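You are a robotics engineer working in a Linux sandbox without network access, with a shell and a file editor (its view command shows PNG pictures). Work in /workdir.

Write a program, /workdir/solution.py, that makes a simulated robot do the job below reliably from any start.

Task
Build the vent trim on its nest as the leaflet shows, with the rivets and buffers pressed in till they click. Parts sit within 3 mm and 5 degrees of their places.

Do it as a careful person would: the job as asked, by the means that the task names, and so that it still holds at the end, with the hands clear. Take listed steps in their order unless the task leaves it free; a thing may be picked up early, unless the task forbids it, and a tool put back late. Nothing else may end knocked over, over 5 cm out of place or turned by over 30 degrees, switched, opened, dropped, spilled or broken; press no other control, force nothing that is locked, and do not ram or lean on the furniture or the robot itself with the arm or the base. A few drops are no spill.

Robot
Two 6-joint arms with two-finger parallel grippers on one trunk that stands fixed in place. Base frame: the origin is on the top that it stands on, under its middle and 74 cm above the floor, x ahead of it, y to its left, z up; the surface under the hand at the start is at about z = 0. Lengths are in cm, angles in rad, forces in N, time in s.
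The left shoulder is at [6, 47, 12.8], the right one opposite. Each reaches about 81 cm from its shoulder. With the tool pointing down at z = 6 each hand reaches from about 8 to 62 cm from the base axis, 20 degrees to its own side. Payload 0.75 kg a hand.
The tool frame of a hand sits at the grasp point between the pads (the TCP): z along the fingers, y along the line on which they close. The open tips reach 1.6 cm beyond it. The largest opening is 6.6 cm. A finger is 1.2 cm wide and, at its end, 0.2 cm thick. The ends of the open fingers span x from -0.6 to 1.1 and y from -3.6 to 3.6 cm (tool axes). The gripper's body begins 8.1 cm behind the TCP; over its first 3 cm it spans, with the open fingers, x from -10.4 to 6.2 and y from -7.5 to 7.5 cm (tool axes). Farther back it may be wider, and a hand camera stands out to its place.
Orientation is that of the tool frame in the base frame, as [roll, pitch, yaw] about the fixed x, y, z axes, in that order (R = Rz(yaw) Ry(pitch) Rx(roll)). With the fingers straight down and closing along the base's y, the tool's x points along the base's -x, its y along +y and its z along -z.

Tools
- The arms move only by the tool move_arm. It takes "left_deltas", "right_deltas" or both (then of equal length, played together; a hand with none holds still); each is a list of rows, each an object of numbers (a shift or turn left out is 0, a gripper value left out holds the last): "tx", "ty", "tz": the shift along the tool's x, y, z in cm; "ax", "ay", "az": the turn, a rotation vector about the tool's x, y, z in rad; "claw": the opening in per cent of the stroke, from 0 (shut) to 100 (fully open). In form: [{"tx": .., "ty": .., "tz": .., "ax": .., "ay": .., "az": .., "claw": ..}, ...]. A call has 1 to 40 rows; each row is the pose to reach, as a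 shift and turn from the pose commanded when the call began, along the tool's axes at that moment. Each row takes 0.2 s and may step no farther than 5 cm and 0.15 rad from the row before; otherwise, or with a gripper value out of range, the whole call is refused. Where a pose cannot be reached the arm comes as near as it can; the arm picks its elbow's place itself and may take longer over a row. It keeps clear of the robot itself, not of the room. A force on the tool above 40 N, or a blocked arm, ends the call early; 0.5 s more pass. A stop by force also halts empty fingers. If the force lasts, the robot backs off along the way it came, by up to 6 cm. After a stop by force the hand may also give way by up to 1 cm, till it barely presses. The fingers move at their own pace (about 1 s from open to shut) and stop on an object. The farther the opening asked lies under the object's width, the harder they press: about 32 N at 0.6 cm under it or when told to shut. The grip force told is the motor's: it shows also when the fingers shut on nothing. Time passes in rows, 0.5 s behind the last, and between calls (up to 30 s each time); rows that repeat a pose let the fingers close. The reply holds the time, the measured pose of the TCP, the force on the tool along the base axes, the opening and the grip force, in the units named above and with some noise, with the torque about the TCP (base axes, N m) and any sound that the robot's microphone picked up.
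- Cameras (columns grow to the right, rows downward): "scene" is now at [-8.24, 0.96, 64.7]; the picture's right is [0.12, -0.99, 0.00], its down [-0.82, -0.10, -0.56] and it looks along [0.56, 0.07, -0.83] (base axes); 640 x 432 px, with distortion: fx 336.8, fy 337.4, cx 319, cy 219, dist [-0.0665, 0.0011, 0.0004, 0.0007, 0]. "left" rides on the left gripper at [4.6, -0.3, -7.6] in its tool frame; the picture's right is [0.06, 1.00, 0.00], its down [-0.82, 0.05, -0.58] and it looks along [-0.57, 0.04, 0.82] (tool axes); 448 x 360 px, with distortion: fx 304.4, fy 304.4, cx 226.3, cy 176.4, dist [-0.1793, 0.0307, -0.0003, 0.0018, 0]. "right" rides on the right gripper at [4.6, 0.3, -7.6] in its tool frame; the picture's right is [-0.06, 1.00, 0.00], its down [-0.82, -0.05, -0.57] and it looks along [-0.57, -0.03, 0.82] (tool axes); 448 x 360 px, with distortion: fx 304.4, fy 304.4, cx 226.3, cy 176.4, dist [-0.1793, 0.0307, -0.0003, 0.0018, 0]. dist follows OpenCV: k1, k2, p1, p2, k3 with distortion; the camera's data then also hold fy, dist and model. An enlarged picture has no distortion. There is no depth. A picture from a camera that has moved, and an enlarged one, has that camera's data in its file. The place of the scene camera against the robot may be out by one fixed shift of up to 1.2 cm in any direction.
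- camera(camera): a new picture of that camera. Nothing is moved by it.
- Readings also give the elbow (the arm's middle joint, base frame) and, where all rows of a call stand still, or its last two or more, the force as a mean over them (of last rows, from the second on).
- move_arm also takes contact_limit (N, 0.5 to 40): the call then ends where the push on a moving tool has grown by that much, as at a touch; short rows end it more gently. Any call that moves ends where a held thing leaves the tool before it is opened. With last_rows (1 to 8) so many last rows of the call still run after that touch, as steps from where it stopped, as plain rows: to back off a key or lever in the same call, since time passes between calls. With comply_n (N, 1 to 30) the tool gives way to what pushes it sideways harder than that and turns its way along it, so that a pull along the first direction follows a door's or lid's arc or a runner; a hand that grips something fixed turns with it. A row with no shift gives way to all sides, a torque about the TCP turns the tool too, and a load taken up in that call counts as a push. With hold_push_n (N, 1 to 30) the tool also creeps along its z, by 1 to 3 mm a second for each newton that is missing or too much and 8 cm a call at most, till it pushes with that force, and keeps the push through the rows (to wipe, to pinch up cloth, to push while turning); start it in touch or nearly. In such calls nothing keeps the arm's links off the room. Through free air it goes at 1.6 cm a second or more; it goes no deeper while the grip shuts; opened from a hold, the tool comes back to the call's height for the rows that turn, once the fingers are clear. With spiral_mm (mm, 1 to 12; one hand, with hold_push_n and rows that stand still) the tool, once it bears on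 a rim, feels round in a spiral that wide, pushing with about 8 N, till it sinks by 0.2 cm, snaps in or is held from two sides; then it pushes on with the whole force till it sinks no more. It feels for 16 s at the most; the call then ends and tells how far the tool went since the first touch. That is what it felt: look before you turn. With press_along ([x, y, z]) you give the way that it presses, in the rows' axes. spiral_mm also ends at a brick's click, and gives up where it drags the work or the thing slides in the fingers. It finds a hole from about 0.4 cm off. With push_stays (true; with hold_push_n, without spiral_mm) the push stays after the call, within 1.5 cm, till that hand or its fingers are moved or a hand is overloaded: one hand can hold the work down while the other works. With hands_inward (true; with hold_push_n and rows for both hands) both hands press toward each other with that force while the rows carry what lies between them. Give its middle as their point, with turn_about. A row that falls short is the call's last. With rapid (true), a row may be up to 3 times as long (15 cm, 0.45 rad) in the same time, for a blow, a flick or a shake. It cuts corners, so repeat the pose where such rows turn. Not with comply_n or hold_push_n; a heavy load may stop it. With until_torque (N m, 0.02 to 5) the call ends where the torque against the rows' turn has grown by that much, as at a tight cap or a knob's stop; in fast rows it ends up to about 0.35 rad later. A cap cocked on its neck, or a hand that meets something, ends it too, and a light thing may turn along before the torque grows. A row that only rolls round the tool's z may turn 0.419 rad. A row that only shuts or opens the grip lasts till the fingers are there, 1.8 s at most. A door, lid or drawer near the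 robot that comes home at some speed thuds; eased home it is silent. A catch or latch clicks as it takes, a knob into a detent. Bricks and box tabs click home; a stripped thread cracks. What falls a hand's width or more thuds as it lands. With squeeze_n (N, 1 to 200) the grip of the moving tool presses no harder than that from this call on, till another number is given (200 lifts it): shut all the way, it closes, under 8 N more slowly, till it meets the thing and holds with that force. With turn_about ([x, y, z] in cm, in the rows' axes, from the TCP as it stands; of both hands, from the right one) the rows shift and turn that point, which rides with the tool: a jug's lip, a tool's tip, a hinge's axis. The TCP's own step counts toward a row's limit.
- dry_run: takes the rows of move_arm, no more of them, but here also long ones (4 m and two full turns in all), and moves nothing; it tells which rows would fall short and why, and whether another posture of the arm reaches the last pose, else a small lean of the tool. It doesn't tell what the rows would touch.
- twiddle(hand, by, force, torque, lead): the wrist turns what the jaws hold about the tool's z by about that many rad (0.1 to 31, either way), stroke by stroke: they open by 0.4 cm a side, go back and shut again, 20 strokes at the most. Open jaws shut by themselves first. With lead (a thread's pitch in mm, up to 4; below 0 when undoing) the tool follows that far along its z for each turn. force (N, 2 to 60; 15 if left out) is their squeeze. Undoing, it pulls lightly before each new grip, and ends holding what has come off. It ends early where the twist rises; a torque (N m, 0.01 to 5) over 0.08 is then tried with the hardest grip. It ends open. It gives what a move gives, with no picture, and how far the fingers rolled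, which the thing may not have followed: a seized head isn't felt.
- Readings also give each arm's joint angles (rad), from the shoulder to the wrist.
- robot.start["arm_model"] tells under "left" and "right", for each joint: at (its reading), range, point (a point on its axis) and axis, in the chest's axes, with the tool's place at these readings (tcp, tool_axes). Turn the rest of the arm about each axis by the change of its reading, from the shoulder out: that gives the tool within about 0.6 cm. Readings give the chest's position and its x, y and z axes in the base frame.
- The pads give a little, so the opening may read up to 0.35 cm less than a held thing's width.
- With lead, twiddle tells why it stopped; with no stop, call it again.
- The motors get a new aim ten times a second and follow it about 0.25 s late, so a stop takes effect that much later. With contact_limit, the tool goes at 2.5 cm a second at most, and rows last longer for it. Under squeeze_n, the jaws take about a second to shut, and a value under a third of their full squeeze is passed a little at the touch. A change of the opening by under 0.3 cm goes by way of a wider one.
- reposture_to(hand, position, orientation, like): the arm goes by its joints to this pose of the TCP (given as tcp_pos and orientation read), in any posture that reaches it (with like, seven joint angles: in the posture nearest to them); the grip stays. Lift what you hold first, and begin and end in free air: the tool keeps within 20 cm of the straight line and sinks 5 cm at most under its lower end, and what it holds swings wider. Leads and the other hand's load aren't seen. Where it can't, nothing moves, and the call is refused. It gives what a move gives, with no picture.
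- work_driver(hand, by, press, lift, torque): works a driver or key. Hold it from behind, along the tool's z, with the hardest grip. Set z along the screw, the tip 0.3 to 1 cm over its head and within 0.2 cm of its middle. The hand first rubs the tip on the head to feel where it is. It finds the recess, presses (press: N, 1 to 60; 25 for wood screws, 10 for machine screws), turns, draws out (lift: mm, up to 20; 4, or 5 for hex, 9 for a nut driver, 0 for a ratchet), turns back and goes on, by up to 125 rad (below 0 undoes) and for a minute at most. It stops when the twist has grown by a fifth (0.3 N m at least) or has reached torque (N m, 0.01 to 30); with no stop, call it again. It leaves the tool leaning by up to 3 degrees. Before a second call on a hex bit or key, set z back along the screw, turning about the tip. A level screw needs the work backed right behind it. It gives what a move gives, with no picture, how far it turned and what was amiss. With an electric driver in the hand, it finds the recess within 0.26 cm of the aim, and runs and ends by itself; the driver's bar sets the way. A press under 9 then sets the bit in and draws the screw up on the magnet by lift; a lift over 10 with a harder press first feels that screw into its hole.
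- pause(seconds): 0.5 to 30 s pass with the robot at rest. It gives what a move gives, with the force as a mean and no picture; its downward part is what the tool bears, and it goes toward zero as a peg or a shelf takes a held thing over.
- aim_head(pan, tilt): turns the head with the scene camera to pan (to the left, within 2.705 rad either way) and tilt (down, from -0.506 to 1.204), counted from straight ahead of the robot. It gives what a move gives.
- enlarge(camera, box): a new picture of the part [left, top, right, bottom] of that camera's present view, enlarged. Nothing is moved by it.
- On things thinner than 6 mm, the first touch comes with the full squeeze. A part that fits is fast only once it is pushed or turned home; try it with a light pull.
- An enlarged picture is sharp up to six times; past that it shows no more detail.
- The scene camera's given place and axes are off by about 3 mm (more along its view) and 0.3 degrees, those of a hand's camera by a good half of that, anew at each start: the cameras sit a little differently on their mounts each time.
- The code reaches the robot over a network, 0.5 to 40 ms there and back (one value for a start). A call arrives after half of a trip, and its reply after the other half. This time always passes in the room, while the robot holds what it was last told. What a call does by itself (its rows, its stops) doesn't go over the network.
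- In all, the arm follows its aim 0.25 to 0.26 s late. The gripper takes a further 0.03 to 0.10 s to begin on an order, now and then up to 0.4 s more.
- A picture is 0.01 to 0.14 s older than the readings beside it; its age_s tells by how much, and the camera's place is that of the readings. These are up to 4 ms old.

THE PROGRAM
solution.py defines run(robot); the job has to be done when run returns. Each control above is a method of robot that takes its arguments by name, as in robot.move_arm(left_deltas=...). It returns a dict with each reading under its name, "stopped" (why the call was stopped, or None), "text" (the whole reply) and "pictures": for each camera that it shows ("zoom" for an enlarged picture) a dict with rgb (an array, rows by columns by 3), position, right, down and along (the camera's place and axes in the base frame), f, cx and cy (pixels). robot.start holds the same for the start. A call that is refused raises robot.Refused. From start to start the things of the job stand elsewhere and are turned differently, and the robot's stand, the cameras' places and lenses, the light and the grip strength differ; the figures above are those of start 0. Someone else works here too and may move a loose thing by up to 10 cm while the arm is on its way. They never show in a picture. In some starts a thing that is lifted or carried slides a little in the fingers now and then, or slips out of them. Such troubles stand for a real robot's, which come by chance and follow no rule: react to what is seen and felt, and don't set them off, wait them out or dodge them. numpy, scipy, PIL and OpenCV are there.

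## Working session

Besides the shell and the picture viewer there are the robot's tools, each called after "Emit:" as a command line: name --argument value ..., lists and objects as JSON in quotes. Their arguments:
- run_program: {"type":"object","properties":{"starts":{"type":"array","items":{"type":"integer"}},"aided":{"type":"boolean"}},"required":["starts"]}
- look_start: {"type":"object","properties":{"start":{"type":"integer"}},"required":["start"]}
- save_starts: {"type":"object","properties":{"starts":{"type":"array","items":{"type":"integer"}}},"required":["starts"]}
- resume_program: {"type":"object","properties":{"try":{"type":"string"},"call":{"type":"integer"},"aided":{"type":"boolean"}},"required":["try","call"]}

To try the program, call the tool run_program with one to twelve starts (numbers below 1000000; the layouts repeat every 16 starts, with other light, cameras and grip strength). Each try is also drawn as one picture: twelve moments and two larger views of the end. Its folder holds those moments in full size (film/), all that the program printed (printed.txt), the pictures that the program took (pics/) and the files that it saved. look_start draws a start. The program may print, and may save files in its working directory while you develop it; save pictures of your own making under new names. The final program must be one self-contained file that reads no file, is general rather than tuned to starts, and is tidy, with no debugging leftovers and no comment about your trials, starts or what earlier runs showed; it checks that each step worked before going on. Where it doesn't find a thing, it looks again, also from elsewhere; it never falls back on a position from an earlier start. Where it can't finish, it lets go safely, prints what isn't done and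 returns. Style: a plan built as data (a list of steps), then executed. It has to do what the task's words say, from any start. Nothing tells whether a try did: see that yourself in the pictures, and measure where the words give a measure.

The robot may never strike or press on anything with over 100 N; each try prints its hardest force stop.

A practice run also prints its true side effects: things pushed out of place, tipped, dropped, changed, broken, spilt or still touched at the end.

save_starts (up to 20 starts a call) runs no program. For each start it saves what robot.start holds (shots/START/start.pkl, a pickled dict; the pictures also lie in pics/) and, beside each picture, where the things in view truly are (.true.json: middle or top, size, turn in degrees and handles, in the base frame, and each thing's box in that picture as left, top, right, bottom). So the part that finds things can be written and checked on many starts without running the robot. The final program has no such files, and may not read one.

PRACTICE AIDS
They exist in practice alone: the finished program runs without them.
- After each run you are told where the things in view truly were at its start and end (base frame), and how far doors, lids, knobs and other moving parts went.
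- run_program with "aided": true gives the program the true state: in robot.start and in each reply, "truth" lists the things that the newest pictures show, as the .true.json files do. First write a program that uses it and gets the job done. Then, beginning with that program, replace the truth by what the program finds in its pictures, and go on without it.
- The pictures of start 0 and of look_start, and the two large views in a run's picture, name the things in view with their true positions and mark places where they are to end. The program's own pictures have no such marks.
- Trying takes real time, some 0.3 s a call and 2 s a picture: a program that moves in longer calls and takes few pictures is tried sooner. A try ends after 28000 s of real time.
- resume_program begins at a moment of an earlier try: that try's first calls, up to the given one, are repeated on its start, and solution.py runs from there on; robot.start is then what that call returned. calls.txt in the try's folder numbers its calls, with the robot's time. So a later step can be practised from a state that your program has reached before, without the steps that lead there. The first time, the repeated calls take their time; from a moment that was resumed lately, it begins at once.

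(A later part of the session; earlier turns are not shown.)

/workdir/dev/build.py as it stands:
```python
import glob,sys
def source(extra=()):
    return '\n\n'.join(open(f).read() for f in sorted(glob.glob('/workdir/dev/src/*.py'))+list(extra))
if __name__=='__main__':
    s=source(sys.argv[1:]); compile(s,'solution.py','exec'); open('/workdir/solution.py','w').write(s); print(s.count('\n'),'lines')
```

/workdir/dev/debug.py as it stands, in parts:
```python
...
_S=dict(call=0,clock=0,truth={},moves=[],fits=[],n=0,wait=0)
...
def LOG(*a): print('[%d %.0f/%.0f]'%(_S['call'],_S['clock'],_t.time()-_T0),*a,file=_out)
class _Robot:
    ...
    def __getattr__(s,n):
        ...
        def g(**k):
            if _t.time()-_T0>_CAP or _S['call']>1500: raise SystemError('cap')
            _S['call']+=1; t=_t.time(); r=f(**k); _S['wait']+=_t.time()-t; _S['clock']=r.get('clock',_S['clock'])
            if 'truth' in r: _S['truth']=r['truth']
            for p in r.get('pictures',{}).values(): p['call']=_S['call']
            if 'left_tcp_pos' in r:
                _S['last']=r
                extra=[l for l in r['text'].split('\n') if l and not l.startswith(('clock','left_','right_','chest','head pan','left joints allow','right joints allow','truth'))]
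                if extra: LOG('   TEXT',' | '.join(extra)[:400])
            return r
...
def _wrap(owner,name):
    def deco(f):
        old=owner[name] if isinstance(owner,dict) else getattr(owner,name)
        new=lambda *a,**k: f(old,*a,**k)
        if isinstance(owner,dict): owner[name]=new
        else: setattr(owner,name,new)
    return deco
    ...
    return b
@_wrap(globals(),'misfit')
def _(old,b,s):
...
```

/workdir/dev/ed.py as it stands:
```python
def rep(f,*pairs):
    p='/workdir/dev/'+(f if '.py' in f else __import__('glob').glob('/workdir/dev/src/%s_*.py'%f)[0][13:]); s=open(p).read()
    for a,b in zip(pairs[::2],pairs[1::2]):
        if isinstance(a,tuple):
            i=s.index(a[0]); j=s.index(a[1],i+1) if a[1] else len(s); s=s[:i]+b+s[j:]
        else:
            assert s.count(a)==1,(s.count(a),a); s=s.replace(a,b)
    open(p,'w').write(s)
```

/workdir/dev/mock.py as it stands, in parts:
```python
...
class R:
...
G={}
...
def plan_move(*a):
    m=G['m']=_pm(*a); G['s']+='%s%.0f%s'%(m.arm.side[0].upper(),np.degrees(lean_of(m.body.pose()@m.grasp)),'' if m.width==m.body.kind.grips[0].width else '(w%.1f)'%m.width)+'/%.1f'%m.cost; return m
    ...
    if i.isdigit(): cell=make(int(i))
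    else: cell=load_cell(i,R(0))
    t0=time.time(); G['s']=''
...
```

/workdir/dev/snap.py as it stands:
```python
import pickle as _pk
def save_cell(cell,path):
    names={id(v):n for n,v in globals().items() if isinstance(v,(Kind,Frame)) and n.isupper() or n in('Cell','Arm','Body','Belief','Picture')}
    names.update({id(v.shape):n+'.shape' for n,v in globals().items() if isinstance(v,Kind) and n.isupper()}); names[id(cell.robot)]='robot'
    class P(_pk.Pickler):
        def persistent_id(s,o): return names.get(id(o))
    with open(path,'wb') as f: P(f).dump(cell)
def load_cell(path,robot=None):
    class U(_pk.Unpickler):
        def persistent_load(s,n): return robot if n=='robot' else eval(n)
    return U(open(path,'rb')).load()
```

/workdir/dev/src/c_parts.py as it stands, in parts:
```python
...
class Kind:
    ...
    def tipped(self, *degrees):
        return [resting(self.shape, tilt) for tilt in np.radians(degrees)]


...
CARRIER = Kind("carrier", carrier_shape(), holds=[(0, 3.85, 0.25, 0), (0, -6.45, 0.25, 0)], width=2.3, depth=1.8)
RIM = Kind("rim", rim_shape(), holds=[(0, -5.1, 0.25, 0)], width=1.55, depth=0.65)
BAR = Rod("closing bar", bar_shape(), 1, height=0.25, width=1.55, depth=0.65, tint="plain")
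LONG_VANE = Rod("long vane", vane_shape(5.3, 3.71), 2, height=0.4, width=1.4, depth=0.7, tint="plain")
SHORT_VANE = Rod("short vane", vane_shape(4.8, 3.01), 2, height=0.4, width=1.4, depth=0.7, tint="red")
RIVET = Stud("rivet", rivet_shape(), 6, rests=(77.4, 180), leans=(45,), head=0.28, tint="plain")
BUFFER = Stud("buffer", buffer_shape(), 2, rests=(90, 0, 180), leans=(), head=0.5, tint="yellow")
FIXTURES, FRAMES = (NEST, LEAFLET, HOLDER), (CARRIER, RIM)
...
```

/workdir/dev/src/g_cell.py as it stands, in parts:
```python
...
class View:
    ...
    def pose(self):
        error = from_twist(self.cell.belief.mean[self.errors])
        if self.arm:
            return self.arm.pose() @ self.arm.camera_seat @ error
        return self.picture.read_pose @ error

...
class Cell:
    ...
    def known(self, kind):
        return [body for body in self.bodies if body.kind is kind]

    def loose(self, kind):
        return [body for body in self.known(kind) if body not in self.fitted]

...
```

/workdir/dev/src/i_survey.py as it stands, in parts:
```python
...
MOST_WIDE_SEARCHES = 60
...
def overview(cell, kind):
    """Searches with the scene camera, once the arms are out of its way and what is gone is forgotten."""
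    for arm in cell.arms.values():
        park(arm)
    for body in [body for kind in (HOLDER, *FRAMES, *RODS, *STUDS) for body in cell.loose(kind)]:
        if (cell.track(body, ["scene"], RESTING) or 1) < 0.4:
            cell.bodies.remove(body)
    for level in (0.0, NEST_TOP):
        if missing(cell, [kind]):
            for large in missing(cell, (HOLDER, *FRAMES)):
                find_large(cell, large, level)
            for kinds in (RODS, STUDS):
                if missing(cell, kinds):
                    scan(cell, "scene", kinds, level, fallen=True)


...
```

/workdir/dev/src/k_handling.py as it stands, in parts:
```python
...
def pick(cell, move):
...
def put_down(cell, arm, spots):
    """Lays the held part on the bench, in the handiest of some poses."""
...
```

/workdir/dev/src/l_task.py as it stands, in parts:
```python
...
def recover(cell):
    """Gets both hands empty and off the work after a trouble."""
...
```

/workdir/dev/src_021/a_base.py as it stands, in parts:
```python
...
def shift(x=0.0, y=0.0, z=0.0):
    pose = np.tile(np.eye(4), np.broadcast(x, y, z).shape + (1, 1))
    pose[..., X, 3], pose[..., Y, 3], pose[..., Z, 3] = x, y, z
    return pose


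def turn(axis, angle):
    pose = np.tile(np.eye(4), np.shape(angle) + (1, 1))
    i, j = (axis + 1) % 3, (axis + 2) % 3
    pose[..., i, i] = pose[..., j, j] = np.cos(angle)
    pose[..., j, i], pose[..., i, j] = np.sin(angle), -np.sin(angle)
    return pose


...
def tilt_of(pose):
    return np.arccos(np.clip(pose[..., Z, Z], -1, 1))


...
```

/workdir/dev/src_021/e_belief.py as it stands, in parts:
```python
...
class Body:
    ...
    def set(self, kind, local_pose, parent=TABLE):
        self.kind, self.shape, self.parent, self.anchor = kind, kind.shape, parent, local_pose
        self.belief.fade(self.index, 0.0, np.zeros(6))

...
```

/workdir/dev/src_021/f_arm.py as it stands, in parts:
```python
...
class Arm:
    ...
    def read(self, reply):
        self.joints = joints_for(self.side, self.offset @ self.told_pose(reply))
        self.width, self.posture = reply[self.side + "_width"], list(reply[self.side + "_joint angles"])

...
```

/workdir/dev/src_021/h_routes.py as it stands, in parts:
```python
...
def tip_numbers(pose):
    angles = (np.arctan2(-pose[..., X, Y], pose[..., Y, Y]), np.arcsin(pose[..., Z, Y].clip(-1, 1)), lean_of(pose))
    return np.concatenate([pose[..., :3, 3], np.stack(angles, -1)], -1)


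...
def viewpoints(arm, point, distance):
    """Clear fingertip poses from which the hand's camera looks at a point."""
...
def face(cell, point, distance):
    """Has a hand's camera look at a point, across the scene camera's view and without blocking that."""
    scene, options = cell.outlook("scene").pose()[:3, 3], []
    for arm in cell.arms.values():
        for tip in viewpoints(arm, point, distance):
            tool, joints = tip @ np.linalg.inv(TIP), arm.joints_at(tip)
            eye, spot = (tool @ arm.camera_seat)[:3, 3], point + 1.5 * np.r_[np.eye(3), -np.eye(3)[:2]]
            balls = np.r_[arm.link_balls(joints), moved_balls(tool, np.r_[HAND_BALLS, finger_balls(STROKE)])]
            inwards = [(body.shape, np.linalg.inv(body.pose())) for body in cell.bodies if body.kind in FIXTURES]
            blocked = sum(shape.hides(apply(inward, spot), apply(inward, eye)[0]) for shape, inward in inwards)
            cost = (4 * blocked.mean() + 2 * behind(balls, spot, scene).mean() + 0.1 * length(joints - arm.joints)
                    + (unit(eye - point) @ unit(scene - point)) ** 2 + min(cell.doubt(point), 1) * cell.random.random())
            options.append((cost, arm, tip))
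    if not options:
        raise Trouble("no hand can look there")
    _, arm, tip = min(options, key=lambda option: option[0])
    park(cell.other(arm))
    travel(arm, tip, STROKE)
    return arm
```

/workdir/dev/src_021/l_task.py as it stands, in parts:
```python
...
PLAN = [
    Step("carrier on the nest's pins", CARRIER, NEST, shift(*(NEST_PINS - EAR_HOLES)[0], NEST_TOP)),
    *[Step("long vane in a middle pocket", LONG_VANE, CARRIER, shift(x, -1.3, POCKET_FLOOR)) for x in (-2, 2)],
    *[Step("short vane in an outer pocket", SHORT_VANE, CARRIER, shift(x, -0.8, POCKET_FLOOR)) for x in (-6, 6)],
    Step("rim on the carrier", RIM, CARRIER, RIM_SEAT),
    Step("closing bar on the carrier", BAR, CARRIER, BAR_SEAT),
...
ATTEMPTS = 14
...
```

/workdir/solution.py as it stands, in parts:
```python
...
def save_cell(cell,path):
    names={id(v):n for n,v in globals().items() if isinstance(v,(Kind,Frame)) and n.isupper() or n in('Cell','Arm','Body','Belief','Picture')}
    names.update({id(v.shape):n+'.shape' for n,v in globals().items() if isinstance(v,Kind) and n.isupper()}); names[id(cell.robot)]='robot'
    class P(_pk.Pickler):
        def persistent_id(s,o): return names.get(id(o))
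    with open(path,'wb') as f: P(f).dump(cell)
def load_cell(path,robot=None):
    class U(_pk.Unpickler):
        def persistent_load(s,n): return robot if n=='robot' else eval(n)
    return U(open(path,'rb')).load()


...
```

View /tmp/a.png

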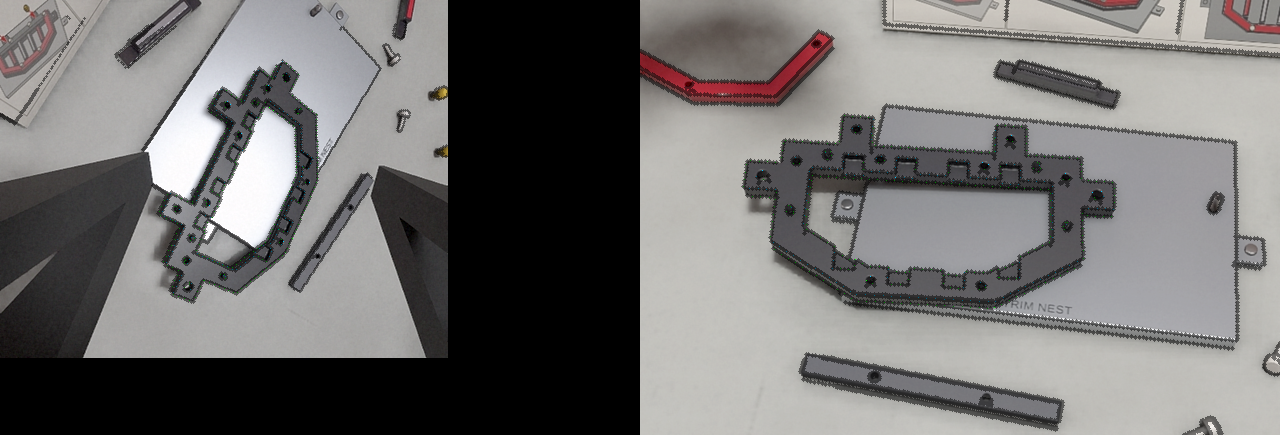

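```bash
cd /workdir/dev; export OMP_NUM_THREADS=1 OPENBLAS_NUM_THREADS=1; cat > t.py <<'E'
from ed import rep
rep('h','''            inwards = [(body.shape, np.linalg.inv(body.pose())) for body in cell.bodies if body.kind in FIXTURES]
''','','''    for arm in cell.arms.values():
        for tip in viewpoints(''','''    inwards = [(body.shape, np.linalg.inv(body.pose())) for body in cell.bodies
               if body.kind in FIXTURES or body in cell.fitted and not body.kind.round]
    for arm in cell.arms.values():
        for tip in viewpoints(''')
rep('debug.py',"@_wrap(globals(),'misfit')","""@_wrap(globals(),'make_out')
def _(old,cell,views,*a):
    _os.makedirs('mo',exist_ok=True); cell.dump=([(v.camera,dict(v.picture.data,rgb=v.picture.rgb.astype('u1'))) for v in views],a,_S['truth']); save_cell(cell,'mo/%d.pkl'%_S['call']); del cell.dump
    n=len(cell.bodies); old(cell,views,*a); LOG('  MAKE_OUT',a[0].name,a[2],a[3],'found' if len(cell.bodies)>n else 'NOTHING')
@_wrap(globals(),'misfit')""","            _S['call']+=1; t=_t.time(); r=f(**k);","""            drop=n=='move_arm' and _S.pop('drop',None)
            if drop:
                rows=k[drop[0].side+'_deltas']; i=int(drop[1]*len(rows)); rows[i]['claw']=100*(drop[0].width+1.5)/6.6; del rows[i+3:]; LOG('INJECT',drop[0].held.kind.name,'%.2f'%drop[1])
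            _S['call']+=1; t=_t.time(); r=f(**k); r=dict(r,stopped='injected drop') if drop else r;""")
open('inject.py','w').write('''
_START=int(_os.getcwd().split('start')[-1]); _RNG=np.random.default_rng(_START); _CAP=3300; MOST_WIDE_SEARCHES=0; ATTEMPTS=8
_DROPS=[{CARRIER:2,LONG_VANE:2,RIM:3,BAR:2},{LONG_VANE:3,SHORT_VANE:4,BAR:3},{RIVET:7,BUFFER:3},{SHORT_VANE:2,RIM:1,RIVET:5,BUFFER:2}][_START%4]
@_wrap(globals(),'carry')
def _(old,cell,arm,poses):
    k=arm.held.kind
    if _DROPS.get(k,0) and _S.get('row',0)<2 and _RNG.random()<(.6 if k is RIVET else .9):
        _DROPS[k]-=1; _S['row']=_S.get('row',0)+1; _S['drop']=(arm,_RNG.uniform(.55,.97) if _RNG.random()<.65 else _RNG.uniform(.1,.55))
    try: return old(cell,arm,poses)
    finally: _S.pop('drop',None)
@_wrap(globals(),'carry_out')
def _(old,cell,step):
    _S['row']=_S['none']=0
    try: ok=old(cell,step)
    except LookupError: LOG(_tb.format_exc()[-300:]); ok=False
    if not ok: LOG('STEP FAILED',step.what); recover(cell)
    return ok or step.kind is not CARRIER
@_wrap(globals(),'seek')
def _(old,*a):
    try: return old(*a)
    except Trouble: raise LookupError('give up')
print=lambda *a,_p=print,**k: _p(*a,**k) if k or 'CRASH' in a else None
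''')
rep('debug.py',"_S['call']>1500","_S['call']>1800")
E
python3 t.py; sed -i "s/    else: cell=load_cell(i,R(0))/    else:\n        cell=load_cell(i,R(0))\n        for b in cell.known(BAR): b.anchor=b.anchor@turn(Z,np.pi\/2*('cell1' in i))/" mock.py; cat > t.py <<'E'
__name__='x'; exec(open('mock.py').read())
cell=load_cell('../runs/021_start70/snap/%s'%sorted(__import__('os').listdir('../runs/021_start70/snap'),key=lambda f:int(f[:-4]))[1],R(0)); G['s']=''
cell.fitted+=cell.loose(CARRIER)
for k in (LONG_VANE,BAR):
  for roll in (90,-90,180):
    b=cell.loose(k)[0]; b.set(k,shift(*b.pose()[:2,3])@turn(Z,.5)@k.tipped(roll)[0]); t=time.time()
    m=plan_move(cell,[b],cell.known(CARRIER)[0].pose()@PLAN[1 if k is LONG_VANE else 6].seat); print(k.name,roll,m.cost,m.width,tip_numbers(b.pose()@m.grasp),tip_numbers(m.spot@k.symmetries@m.grasp),time.time()-t)
    pick(cell,m); put_down(cell,m.arm,m.spot@k.symmetries); print(np.degrees(tilt_of(b.pose())),b.pose()[:3,3])
E
python3 t.py;  python3 mock.py ../runs/011_start32/cell1.pkl
```

```text
long vane 90 4.07680668792161 1.48 [ 26.11  -39.731   0.36   -1.071  -0.     -0.   ] [[ 19.71  -11.832   1.28    1.047   0.908   0.   ]
 [ 20.174 -12.1     1.699   1.047   0.908   3.142]] 8.116729736328125
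0.0 [ 20.336 -12.194  -0.   ]
long vane -90 3.8585013027505 1.48 [ 20.336 -12.194   0.36    2.071   0.     -0.   ] [[ 20.174 -12.1     1.699   1.047   0.908   3.142]
 [ 19.71  -11.832   1.28    1.047   0.908  -0.   ]] 7.758566379547119
0.0 [ 20.336 -12.194  -0.   ]
long vane 180 3.9458886425973994 1.4 [ 20.336 -12.194   0.4     2.071  -0.     -0.   ] [[ 19.707 -11.831   1.138  -2.094  -0.908  -0.   ]
 [ 19.707 -11.831   1.138   1.047   0.908  -0.   ]] 11.022860527038574
90.0 [ 20.444 -12.256   0.7  ]
closing bar 90 4.049877675094184 1.0700000524520874 [20.538 15.086  0.519 -1.071 -0.     0.087] [[20.19  16.     1.241 -1.571  0.908  0.087]
 [19.81  16.     1.538 -1.571  0.908 -3.054]] 9.082484483718872
0.0 [19.671 16.     0.   ]
closing bar -90 4.0635914177708115 1.0700000524520874 [19.671 16.     0.475 -1.071 -0.     0.   ] [[20.194 16.112  1.565 -1.047 -0.908 -3.142]
 [19.806 15.888  1.214 -1.047 -0.908  0.   ]] 9.495864629745483
0.0 [20.285 16.165  0.   ]
closing bar 180 4.23256405700277 1.55 [20.285 16.165  0.294 -1.071 -0.     0.087] [[20.19  16.     1.28  -1.571  0.908  0.087]
 [20.19  16.     1.28   1.571 -0.908  0.087]] 8.324605464935303
90.0 [19.578 16.     0.76 ]
../runs/011_start32/cell1.pkl  caL-5/0.7 loR10/0.7 loR5/0.6 shL6/0.7 shR5/0.6 riL0/0.9 clL10/0.9 riR17/0.9 riR17/0.8 riL17/0.9 riR25/1.0 riR21/1.0 riR7/2.3R17/0.8 buR-28/0.8 buR-32/1.1 rows 2057 16s
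```

```bash
cd /workdir/dev; python3 build.py snap.py debug.py inject.py; rm -rf ../runs/019_start{54,61,62}/pics ../runs/019_start{54,61,62}/ov
```

```text
2241 lines
```

Emit:
run_program --starts '[80,81,82,83,84,89,90,95]' --aided true

```text
start 80: the program ran to its end; ended at 1759 s after 1052 calls; force stops 0; side effects: vt rivet5 is still touched; picture: runs/022_start80/film.png
truly, at the start (base frame, cm): trim carrier middle [26.3, 42.0, 0.9], turned 85.0 degrees; red rim middle [55.7, 39.4, 0.6], turned 116.0 degrees; closing bar middle [16.7, 15.0, 0.6], turned -178.0 degrees; short vane middle [34.8, -36.9, 0.8], turned 5.0 degrees; long vane middle [57.1, -32.1, 0.8], turned 144.0 degrees; long vane middle [15.4, -24.3, 0.8], turned 123.0 degrees; short vane middle [14.0, -6.3, 0.8], turned 114.0 degrees; push rivet middle [24.5, -18.6, 0.5], turned 179.0 degrees; push rivet middle [34.3, -19.0, 0.5], turned -125.0 degrees; push rivet middle [27.8, -31.3, 0.5], turned -48.0 degrees; push rivet middle [31.0, -23.5, 0.5], turned 47.0 degrees; push rivet middle [45.2, -16.2, 0.5], turned 43.0 degrees; push rivet middle [22.5, 1.3, 0.5], turned 91.0 degrees; rubber buffer middle [20.5, -37.5, 1.2], turned 62.0 degrees; rubber buffer middle [32.4, -28.9, 1.2], turned -20.0 degrees; rivet holder middle [42.0, -29.0, 0.8], turned -90.0 degrees
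truly, at the end (base frame, cm): trim carrier middle [37.2, 1.0, 2.1], turned -90.0 degrees; red rim middle [34.1, 1.3, 3.7], turned -95.0 degrees; closing bar middle [22.5, 7.0, 0.6], turned -93.0 degrees; short vane middle [36.4, -5.0, 2.5], turned 90.0 degrees; long vane middle [35.9, 3.0, 2.5], turned 90.0 degrees; long vane middle [19.4, -11.7, 0.7], turned 151.0 degrees; short vane middle [36.4, 7.0, 2.5], turned -90.0 degrees; push rivet middle [40.4, -9.3, 2.9], turned -140.0 degrees; push rivet middle [30.8, -3.0, 2.9], turned 100.0 degrees; push rivet middle [27.8, -31.3, 0.5], turned -48.0 degrees; push rivet middle [30.8, 5.0, 2.9], turned 119.0 degrees; push rivet middle [45.2, -16.2, 0.5], turned 43.0 degrees; push rivet middle [40.4, 11.6, 5.3], turned 29.0 degrees; rubber buffer middle [20.5, -37.5, 1.2], turned 62.0 degrees; rubber buffer middle [32.4, -28.9, 1.2], turned -20.0 degrees; leaflet middle [62.8, 1.3, 13.3], turned -79.0 degrees

start 81: the program ran to its end; ended at 1914 s after 1137 calls; force stops 0; side effects: none; picture: runs/022_start81/film.png
truly, at the start (base frame, cm): trim carrier middle [25.5, 36.6, 0.9], turned 112.0 degrees; red rim middle [50.7, 27.8, 0.6], turned -108.0 degrees; closing bar middle [16.9, 10.4, 0.6], turned 37.0 degrees; short vane middle [12.0, -2.8, 0.8], turned 172.0 degrees; long vane middle [52.1, -42.6, 0.8], turned -96.0 degrees; long vane middle [11.6, -23.6, 0.8], turned 102.0 degrees; short vane middle [7.4, -30.5, 0.8], turned 105.0 degrees; push rivet middle [25.9, -20.5, 0.5], turned -84.0 degrees; push rivet middle [22.9, -12.1, 0.5], turned -162.0 degrees; push rivet middle [32.4, -25.0, 0.5], turned -166.0 degrees; push rivet middle [42.6, -21.7, 0.5], turned 175.0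 degrees; push rivet middle [51.2, 8.1, 0.5], turned -154.0 degrees; push rivet middle [30.9, -33.4, 0.5], turned 134.0 degrees; rubber buffer middle [31.4, -38.3, 1.2], turned -82.0 degrees; rubber buffer middle [37.4, -40.5, 1.2], turned -30.0 degrees; rivet holder middle [46.3, -25.3, 0.8], turned -106.0 degrees
truly, at the end (base frame, cm): trim carrier middle [37.2, 1.0, 2.1], turned -90.0 degrees; red rim middle [35.9, 1.0, 3.0], turned -90.0 degrees; closing bar middle [40.9, 0.9, 3.0], turned -90.0 degrees; short vane middle [36.4, -5.0, 2.5], turned 90.0 degrees; long vane middle [35.9, 3.0, 2.5], turned 90.0 degrees; long vane middle [31.3, 22.4, 0.7], turned 60.0 degrees; short vane middle [36.4, 7.0, 2.5], turned -90.0 degrees; push rivet middle [41.0, 5.0, 2.8], turned -178.0 degrees; push rivet middle [30.8, 5.0, 2.8], turned 97.0 degrees; push rivet middle [40.4, -9.3, 2.8], turned -176.0 degrees; push rivet middle [41.0, -3.0, 2.8], turned -173.0 degrees; push rivet middle [40.4, 11.3, 2.8], turned -3.0 degrees; push rivet middle [30.8, -3.0, 2.8], turned -153.0 degrees; rubber buffer middle [43.6, 6.9, 2.5], turned 40.0 degrees; rubber buffer middle [43.6, -5.1, 2.5], turned 47.0 degrees; rivet holder middle [46.5, -25.1, 0.8], turned -106.0 degrees

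start 82: the program ran to its end; ended at 1920 s after 1250 calls; force stops 0; side effects: none; picture: runs/022_start82/film.png
truly, at the start (base frame, cm): trim carrier middle [16.4, 26.0, 0.9], turned 28.0 degrees; red rim middle [41.4, 49.6, 0.6], turned -99.0 degrees; closing bar middle [11.1, 0.2, 0.6], turned -92.0 degrees; short vane middle [21.4, -14.1, 0.8], turned -108.0 degrees; long vane middle [25.9, -31.7, 0.8], turned 89.0 degrees; long vane middle [50.3, -35.5, 0.8], turned 30.0 degrees; short vane middle [22.4, -40.5, 0.8], turned 121.0 degrees; push rivet middle [23.5, -24.3, 0.5], turned 169.0 degrees; push rivet middle [45.6, -17.9, 0.5], turned -168.0 degrees; push rivet middle [13.0, -25.8, 0.5], turned -34.0 degrees; push rivet middle [47.0, -27.5, 0.5], turned -108.0 degrees; push rivet middle [46.9, -2.3, 0.5], turned 6.0 degrees; push rivet middle [36.5, -37.2, 0.5], turned -71.0 degrees; rubber buffer middle [42.9, -5.2, 1.2], turned -137.0 degrees; rubber buffer middle [38.8, -13.6, 0.7], turned 179.0 degrees; rivet holder middle [37.0, -24.0, 0.8], turned -90.0 degrees
truly, at the end (base frame, cm): trim carrier middle [32.2, 6.0, 2.1], turned -90.0 degrees; red rim middle [30.9, 6.0, 3.0], turned -90.0 degrees; closing bar middle [36.0, 6.0, 3.0], turned -90.0 degrees; short vane middle [31.4, 12.0, 2.5], turned -90.0 degrees; long vane middle [30.9, 8.0, 2.5], turned -90.0 degrees; long vane middle [31.0, 3.9, 2.5], turned 90.0 degrees; short vane middle [31.5, 0.0, 2.5], turned -90.0 degrees; push rivet middle [35.4, -4.3, 2.8], turned -176.0 degrees; push rivet middle [35.4, 16.3, 2.8], turned 42.0 degrees; push rivet middle [36.0, 10.0, 2.8], turned -43.0 degrees; push rivet middle [25.8, 1.9, 2.8], turned 110.0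 degrees; push rivet middle [25.8, 9.9, 2.8], turned 105.0 degrees; push rivet middle [32.4, 6.3, 1.7], turned -25.0 degrees; rubber buffer middle [42.9, -5.2, 1.2], turned -137.0 degrees; rubber buffer middle [38.9, -13.7, 0.8], turned -178.0 degrees; rivet holder middle [37.0, -24.0, 0.8], turned -90.0 degrees
CRASH 1127, in enlarge
    return self.view(camera, Picture(self.robot.enlarge(camera=camera, box=frame)["pictures"]["zoom"]))
                                     ~~~~~~~~~~~~~~~~~~^^^^^^^^^^^^^^^^^^^^^^^^^^
  File "solution.py", line 2111, in g
    if _t.time()-_T0>_CAP or _S['call']>1800: raise SystemError('cap')
                                              ^^^^^^^^^^^^^^^^^^^^^^^^
SystemError: cap

start 83: the program ran to its end; ended at 1974 s after 1244 calls; force stops 0; side effects: none; picture: runs/022_start83/film.png
truly, at the start (base frame, cm): trim carrier middle [26.7, 42.3, 0.9], turned -75.0 degrees; red rim middle [52.5, 33.8, 0.6], turned -115.0 degrees; closing bar middle [21.1, 7.8, 0.6], turned -94.0 degrees; short vane middle [29.3, -23.8, 0.8], turned -156.0 degrees; long vane middle [27.8, -37.4, 0.8], turned 44.0 degrees; long vane middle [51.1, 1.5, 0.8], turned -12.0 degrees; short vane middle [39.1, -48.1, 0.8], turned -117.0 degrees; push rivet middle [9.7, -23.2, 0.5], turned 156.0 degrees; push rivet middle [56.9, -31.8, 0.5], turned -112.0 degrees; push rivet middle [27.2, -16.5, 0.5], turned -113.0 degrees; push rivet middle [9.9, -18.0, 0.5], turned 136.0 degrees; push rivet middle [38.1, -21.6, 0.5], turned -37.0 degrees; push rivet middle [20.3, -10.8, 0.5], turned 30.0 degrees; rubber buffer middle [11.7, -11.9, 1.2], turned -167.0 degrees; rubber buffer middle [17.7, -17.5, 1.2], turned -158.0 degrees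; rivet holder middle [41.7, -28.2, 0.8], turned -103.0 degrees
truly, at the end (base frame, cm): trim carrier middle [37.2, 1.0, 2.1], turned -90.0 degrees; red rim middle [35.9, 1.0, 3.0], turned -90.0 degrees; closing bar middle [41.0, 1.0, 3.0], turned 90.0 degrees; short vane middle [36.4, 7.0, 2.5], turned 90.0 degrees; long vane middle [35.9, 3.0, 2.5], turned -90.0 degrees; long vane middle [35.9, -1.0, 2.5], turned -90.0 degrees; short vane middle [36.4, -5.0, 2.5], turned 90.0 degrees; push rivet middle [41.0, -3.0, 2.8], turned 61.0 degrees; push rivet middle [40.4, -9.3, 2.8], turned 173.0 degrees; push rivet middle [30.8, -3.0, 2.8], turned 105.0 degrees; push rivet middle [41.0, 5.0, 2.8], turned 126.0 degrees; push rivet middle [40.4, 11.3, 2.8], turned 80.0 degrees; push rivet middle [30.8, 5.0, 2.8], turned 135.0 degrees; rubber buffer middle [43.6, 7.0, 2.5], turned 152.0 degrees; rubber buffer middle [43.6, -5.0, 2.5], turned 90.0 degrees; rivet holder middle [41.7, -28.2, 0.8], turned -103.0 degrees

start 84: the program ran to its end; ended at 1980 s after 1220 calls; force stops 0; side effects: vt rivet5 is still touched; picture: runs/022_start84/film.png
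truly, at the start (base frame, cm): trim carrier middle [17.0, 28.2, 0.9], turned 161.0 degrees; red rim middle [43.5, 44.7, 0.6], turned 108.0 degrees; closing bar middle [18.0, -9.1, 0.6], turned -76.0 degrees; short vane middle [26.6, -32.5, 0.8], turned -96.0 degrees; long vane middle [13.2, -29.5, 0.8], turned 77.0 degrees; long vane middle [32.7, -49.0, 0.8], turned 68.0 degrees; short vane middle [61.0, -30.7, 0.8], turned -164.0 degrees; push rivet middle [29.7, -21.0, 0.5], turned -81.0 degrees; push rivet middle [18.0, -36.4, 0.5], turned -65.0 degrees; push rivet middle [17.1, -21.2, 0.5], turned 11.0 degrees; push rivet middle [34.6, -26.1, 0.5], turned 168.0 degrees; push rivet middle [48.6, -10.1, 0.5], turned -2.0 degrees; push rivet middle [49.6, 8.2, 0.5], turned 70.0 degrees; rubber buffer middle [49.9, -15.2, 1.2], turned -33.0 degrees; rubber buffer middle [53.7, -20.2, 1.2], turned -13.0 degrees; rivet holder middle [42.0, -29.0, 0.8], turned -90.0 degrees
truly, at the end (base frame, cm): trim carrier middle [37.2, 1.0, 2.1], turned -90.0 degrees; red rim middle [38.1, 18.0, 2.1], turned -23.0 degrees; closing bar middle [41.0, 0.9, 3.0], turned -90.0 degrees; short vane middle [36.4, 7.0, 2.5], turned 90.0 degrees; long vane middle [24.6, -7.6, 0.7], turned 0.0 degrees; long vane middle [35.9, 3.0, 2.5], turned 90.0 degrees; short vane middle [36.4, -5.0, 2.5], turned -90.0 degrees; push rivet middle [30.8, 5.0, 2.8], turned 98.0 degrees; push rivet middle [18.0, -36.4, 0.5], turned -65.0 degrees; push rivet middle [23.8, 12.6, 1.4], turned 134.0 degrees; push rivet middle [40.4, -9.4, 2.8], turned -164.0 degrees; push rivet middle [30.8, -3.0, 2.8], turned 94.0 degrees; push rivet middle [40.4, 11.3, 5.3], turned 12.0 degrees; rubber buffer middle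 [49.9, -15.2, 1.2], turned -33.0 degrees; rubber buffer middle [53.7, -20.2, 1.2], turned -13.0 degrees; leaflet middle [67.3, 2.8, 13.3], turned -89.0 degrees

start 89: the program ran to its end; ended at 1553 s after 989 calls; force stops 0; side effects: none; picture: runs/022_start89/film.png
truly, at the start (base frame, cm): trim carrier middle [22.5, 30.0, 0.9], turned -95.0 degrees; red rim middle [45.1, 34.0, 0.6], turned 86.0 degrees; closing bar middle [9.3, -12.4, 0.6], turned 166.0 degrees; short vane middle [55.2, -34.4, 0.8], turned 47.0 degrees; long vane middle [40.1, -50.9, 0.8], turned 96.0 degrees; long vane middle [13.4, -28.6, 0.8], turned -100.0 degrees; short vane middle [26.7, -29.5, 0.8], turned -56.0 degrees; push rivet middle [32.0, -39.8, 0.5], turned -143.0 degrees; push rivet middle [24.1, -36.2, 0.5], turned 31.0 degrees; push rivet middle [35.3, -33.7, 0.5], turned 114.0 degrees; push rivet middle [30.1, -22.7, 0.5], turned 155.0 degrees; push rivet middle [25.1, -5.6, 0.5], turned 48.0 degrees; push rivet middle [47.4, -15.2, 0.5], turned 66.0 degrees; rubber buffer middle [18.2, -38.5, 1.2], turned 132.0 degrees; rubber buffer middle [22.9, -15.1, 1.2], turned 101.0 degrees; rivet holder middle [42.0, -34.0, 0.8], turned -90.0 degrees
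truly, at the end (base frame, cm): trim carrier middle [37.2, -4.0, 2.1], turned -90.0 degrees; red rim middle [35.8, -4.0, 3.0], turned -90.0 degrees; closing bar middle [40.9, -4.0, 3.0], turned 90.0 degrees; short vane middle [36.4, -10.0, 2.5], turned 90.0 degrees; long vane middle [35.8, -2.0, 2.5], turned -90.0 degrees; long vane middle [35.9, -6.0, 2.5], turned 90.0 degrees; short vane middle [36.3, 2.0, 2.5], turned 90.0 degrees; push rivet middle [30.8, -8.0, 2.8], turned 87.0 degrees; push rivet middle [30.8, 0.0, 2.8], turned 116.0 degrees; push rivet middle [41.0, -8.0, 2.8], turned -158.0 degrees; push rivet middle [40.4, -14.3, 2.8], turned -175.0 degrees; push rivet middle [41.0, 0.0, 2.8], turned -152.0 degrees; push rivet middle [40.4, 6.3, 2.8], turned 108.0 degrees; rubber buffer middle [43.6, 2.0, 2.5], turned -123.0 degrees; rubber buffer middle [43.6, -10.0, 2.5], turned 119.0 degrees; rivet holder middle [42.0, -34.0, 0.8], turned -90.0 degrees

start 90: the program ran to its end; ended at 1915 s after 1159 calls; force stops 0; side effects: vt stop0 is still touched; picture: runs/022_start90/film.png
truly, at the start (base frame, cm): trim carrier middle [18.7, 31.1, 0.9], turned -5.0 degrees; red rim middle [45.1, 36.1, 0.6], turned -81.0 degrees; closing bar middle [13.8, 6.3, 0.6], turned -45.0 degrees; short vane middle [33.6, -37.2, 0.8], turned 175.0 degrees; long vane middle [50.5, -45.4, 0.8], turned 124.0 degrees; long vane middle [30.9, -24.3, 0.8], turned -115.0 degrees; short vane middle [26.1, -44.6, 0.8], turned 63.0 degrees; push rivet middle [60.0, -23.8, 0.5], turned -107.0 degrees; push rivet middle [28.8, -33.1, 0.5], turned -127.0 degrees; push rivet middle [43.8, -16.0, 0.5], turned 115.0 degrees; push rivet middle [50.3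, -6.3, 0.5], turned -144.0 degrees; push rivet middle [18.8, -15.0, 0.5], turned -37.0 degrees; push rivet middle [29.7, -18.4, 0.5], turned 114.0 degrees; rubber buffer middle [51.6, 0.7, 0.7], turned -93.0 degrees; rubber buffer middle [60.6, -27.5, 1.2], turned 142.0 degrees; rivet holder middle [42.0, -29.0, 0.8], turned -90.0 degrees
truly, at the end (base frame, cm): trim carrier middle [36.6, 1.1, 3.0], turned -93.0 degrees; red rim middle [35.3, 1.2, 3.8], turned -93.0 degrees; closing bar middle [40.3, 1.1, 4.0], turned 87.0 degrees; short vane middle [36.1, 7.2, 2.9], turned -93.0 degrees; long vane middle [35.2, -0.8, 3.4], turned -92.0 degrees; long vane middle [35.4, 3.2, 3.2], turned 87.0 degrees; short vane middle [35.5, -4.8, 3.7], turned -93.0 degrees; push rivet middle [30.0, -2.5, 3.6], turned 81.0 degrees; push rivet middle [38.4, -1.9, 1.7], turned 145.0 degrees; push rivet middle [30.4, 5.4, 3.1], turned 123.0 degrees; push rivet middle [40.2, 11.3, 3.2], turned -7.0 degrees; push rivet middle [34.1, 1.2, 1.7], turned 39.0 degrees; push rivet middle [40.6, 5.0, 3.6], turned -25.0 degrees; rubber buffer middle [43.9, -4.7, 5.2], turned -20.0 degrees; rubber buffer middle [45.2, -3.4, 2.0], turned -115.0 degrees; leaflet middle [65.5, 4.7, 13.3], turned -92.0 degrees

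start 95: the program ran to its end; ended at 2221 s after 1273 calls; force stops 0; side effects: none; picture: runs/022_start95/film.png
truly, at the start (base frame, cm): trim carrier middle [17.0, 19.6, 0.9], turned 76.0 degrees; red rim middle [41.2, 23.5, 0.6], turned -99.0 degrees; closing bar middle [15.5, -9.8, 0.6], turned -23.0 degrees; short vane middle [51.1, -13.8, 0.8], turned -175.0 degrees; long vane middle [60.4, -42.4, 0.8], turned 82.0 degrees; long vane middle [46.9, -59.4, 0.8], turned -70.0 degrees; short vane middle [26.2, -28.1, 0.8], turned 63.0 degrees; push rivet middle [27.1, -2.1, 1.1], turned -54.0 degrees; push rivet middle [36.9, -52.9, 0.5], turned 39.0 degrees; push rivet middle [31.1, -42.3, 0.5], turned 133.0 degrees; push rivet middle [9.5, -23.3, 0.5], turned 65.0 degrees; push rivet middle [33.8, -28.6, 0.5], turned 76.0 degrees; push rivet middle [19.3, -56.7, 0.5], turned 126.0 degrees; rubber buffer middle [11.9, -31.1, 1.2], turned -83.0 degrees; rubber buffer middle [52.0, -48.6, 1.2], turned -166.0 degrees; rivet holder middle [42.0, -39.0, 0.8], turned -90.0 degrees
truly, at the end (base frame, cm): trim carrier middle [37.2, -9.0, 2.1], turned -90.0 degrees; red rim middle [35.8, -9.1, 3.0], turned -90.0 degrees; closing bar middle [40.9, -9.0, 3.0], turned 90.0 degrees; short vane middle [36.4, -3.1, 2.5], turned 90.0 degrees; long vane middle [35.9, -11.1, 2.5], turned 90.0 degrees; long vane middle [35.9, -7.0, 2.5], turned 90.0 degrees; short vane middle [24.0, -25.1, 0.7], turned -30.0 degrees; push rivet middle [41.0, -13.0, 2.8], turned 79.0 degrees; push rivet middle [40.4, -19.3, 2.8], turned -163.0 degrees; push rivet middle [30.8, -13.0, 2.8], turned 86.0 degrees; push rivet middle [40.4, 1.3, 2.8], turned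 -166.0 degrees; push rivet middle [30.8, -5.0, 2.8], turned -175.0 degrees; push rivet middle [41.0, -5.0, 2.8], turned -153.0 degrees; rubber buffer middle [17.1, -25.9, 0.8], turned 129.0 degrees; rubber buffer middle [45.2, -26.7, 1.1], turned -153.0 degrees; rivet holder middle [42.0, -39.0, 0.8], turned -90.0 degrees
CRASH 1127, in enlarge
    return self.view(camera, Picture(self.robot.enlarge(camera=camera, box=frame)["pictures"]["zoom"]))
                                     ~~~~~~~~~~~~~~~~~~^^^^^^^^^^^^^^^^^^^^^^^^^^
  File "solution.py", line 2111, in g
    if _t.time()-_T0>_CAP or _S['call']>1800: raise SystemError('cap')
                                              ^^^^^^^^^^^^^^^^^^^^^^^^
SystemError: cap
```

```bash
cd /workdir; ls; ls dev dev/src; wc -l dev/src/*; ls runs | tail -20
```

```text
dev
pics
runs
shots
solution.py
start0
dev:
build.py
cal1.pkl
cal1.py
cal2.py
cal3.py
cal4.py
cal5.py
debug.py
ed.py
fr.py
fr2.py
inject.py
lib.py
mock.py
mock.txt
mont.py
mosaic.py
offscan.py
p1.py
p2.py
p3.py
p4.py
p5.py
p6.py
p7.py
probe_lib.py
shapefit.py
show.py
snap.py
src
src_021
st2.py
studs.py
t.py
t1.py
t10.py
t11.py
t12.py
t13.py
t14.py
t2.py
t3.py
t4.py
t5.py
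t6.py
t7.py
t8.py
t9.py
v0.py

dev/src:
a_base.py
b_shapes.py
c_parts.py
d_vision.py
e_belief.py
f_arm.py
g_cell.py
h_routes.py
i_survey.py
j_grasps.py
k_handling.py
l_task.py
  122 dev/src/a_base.py
  184 dev/src/b_shapes.py
  170 dev/src/c_parts.py
  213 dev/src/d_vision.py
  112 dev/src/e_belief.py
  159 dev/src/f_arm.py
  242 dev/src/g_cell.py
  123 dev/src/h_routes.py
  307 dev/src/i_survey.py
  115 dev/src/j_grasps.py
  198 dev/src/k_handling.py
  108 dev/src/l_task.py
 2053 total
019_start54
019_start61
019_start62
020_start62
021_start67
021_start69
021_start70
021_start71
021_start75
021_start76
021_start77
021_start78
022_start80
022_start81
022_start82
022_start83
022_start84
022_start89
022_start90
022_start95
```

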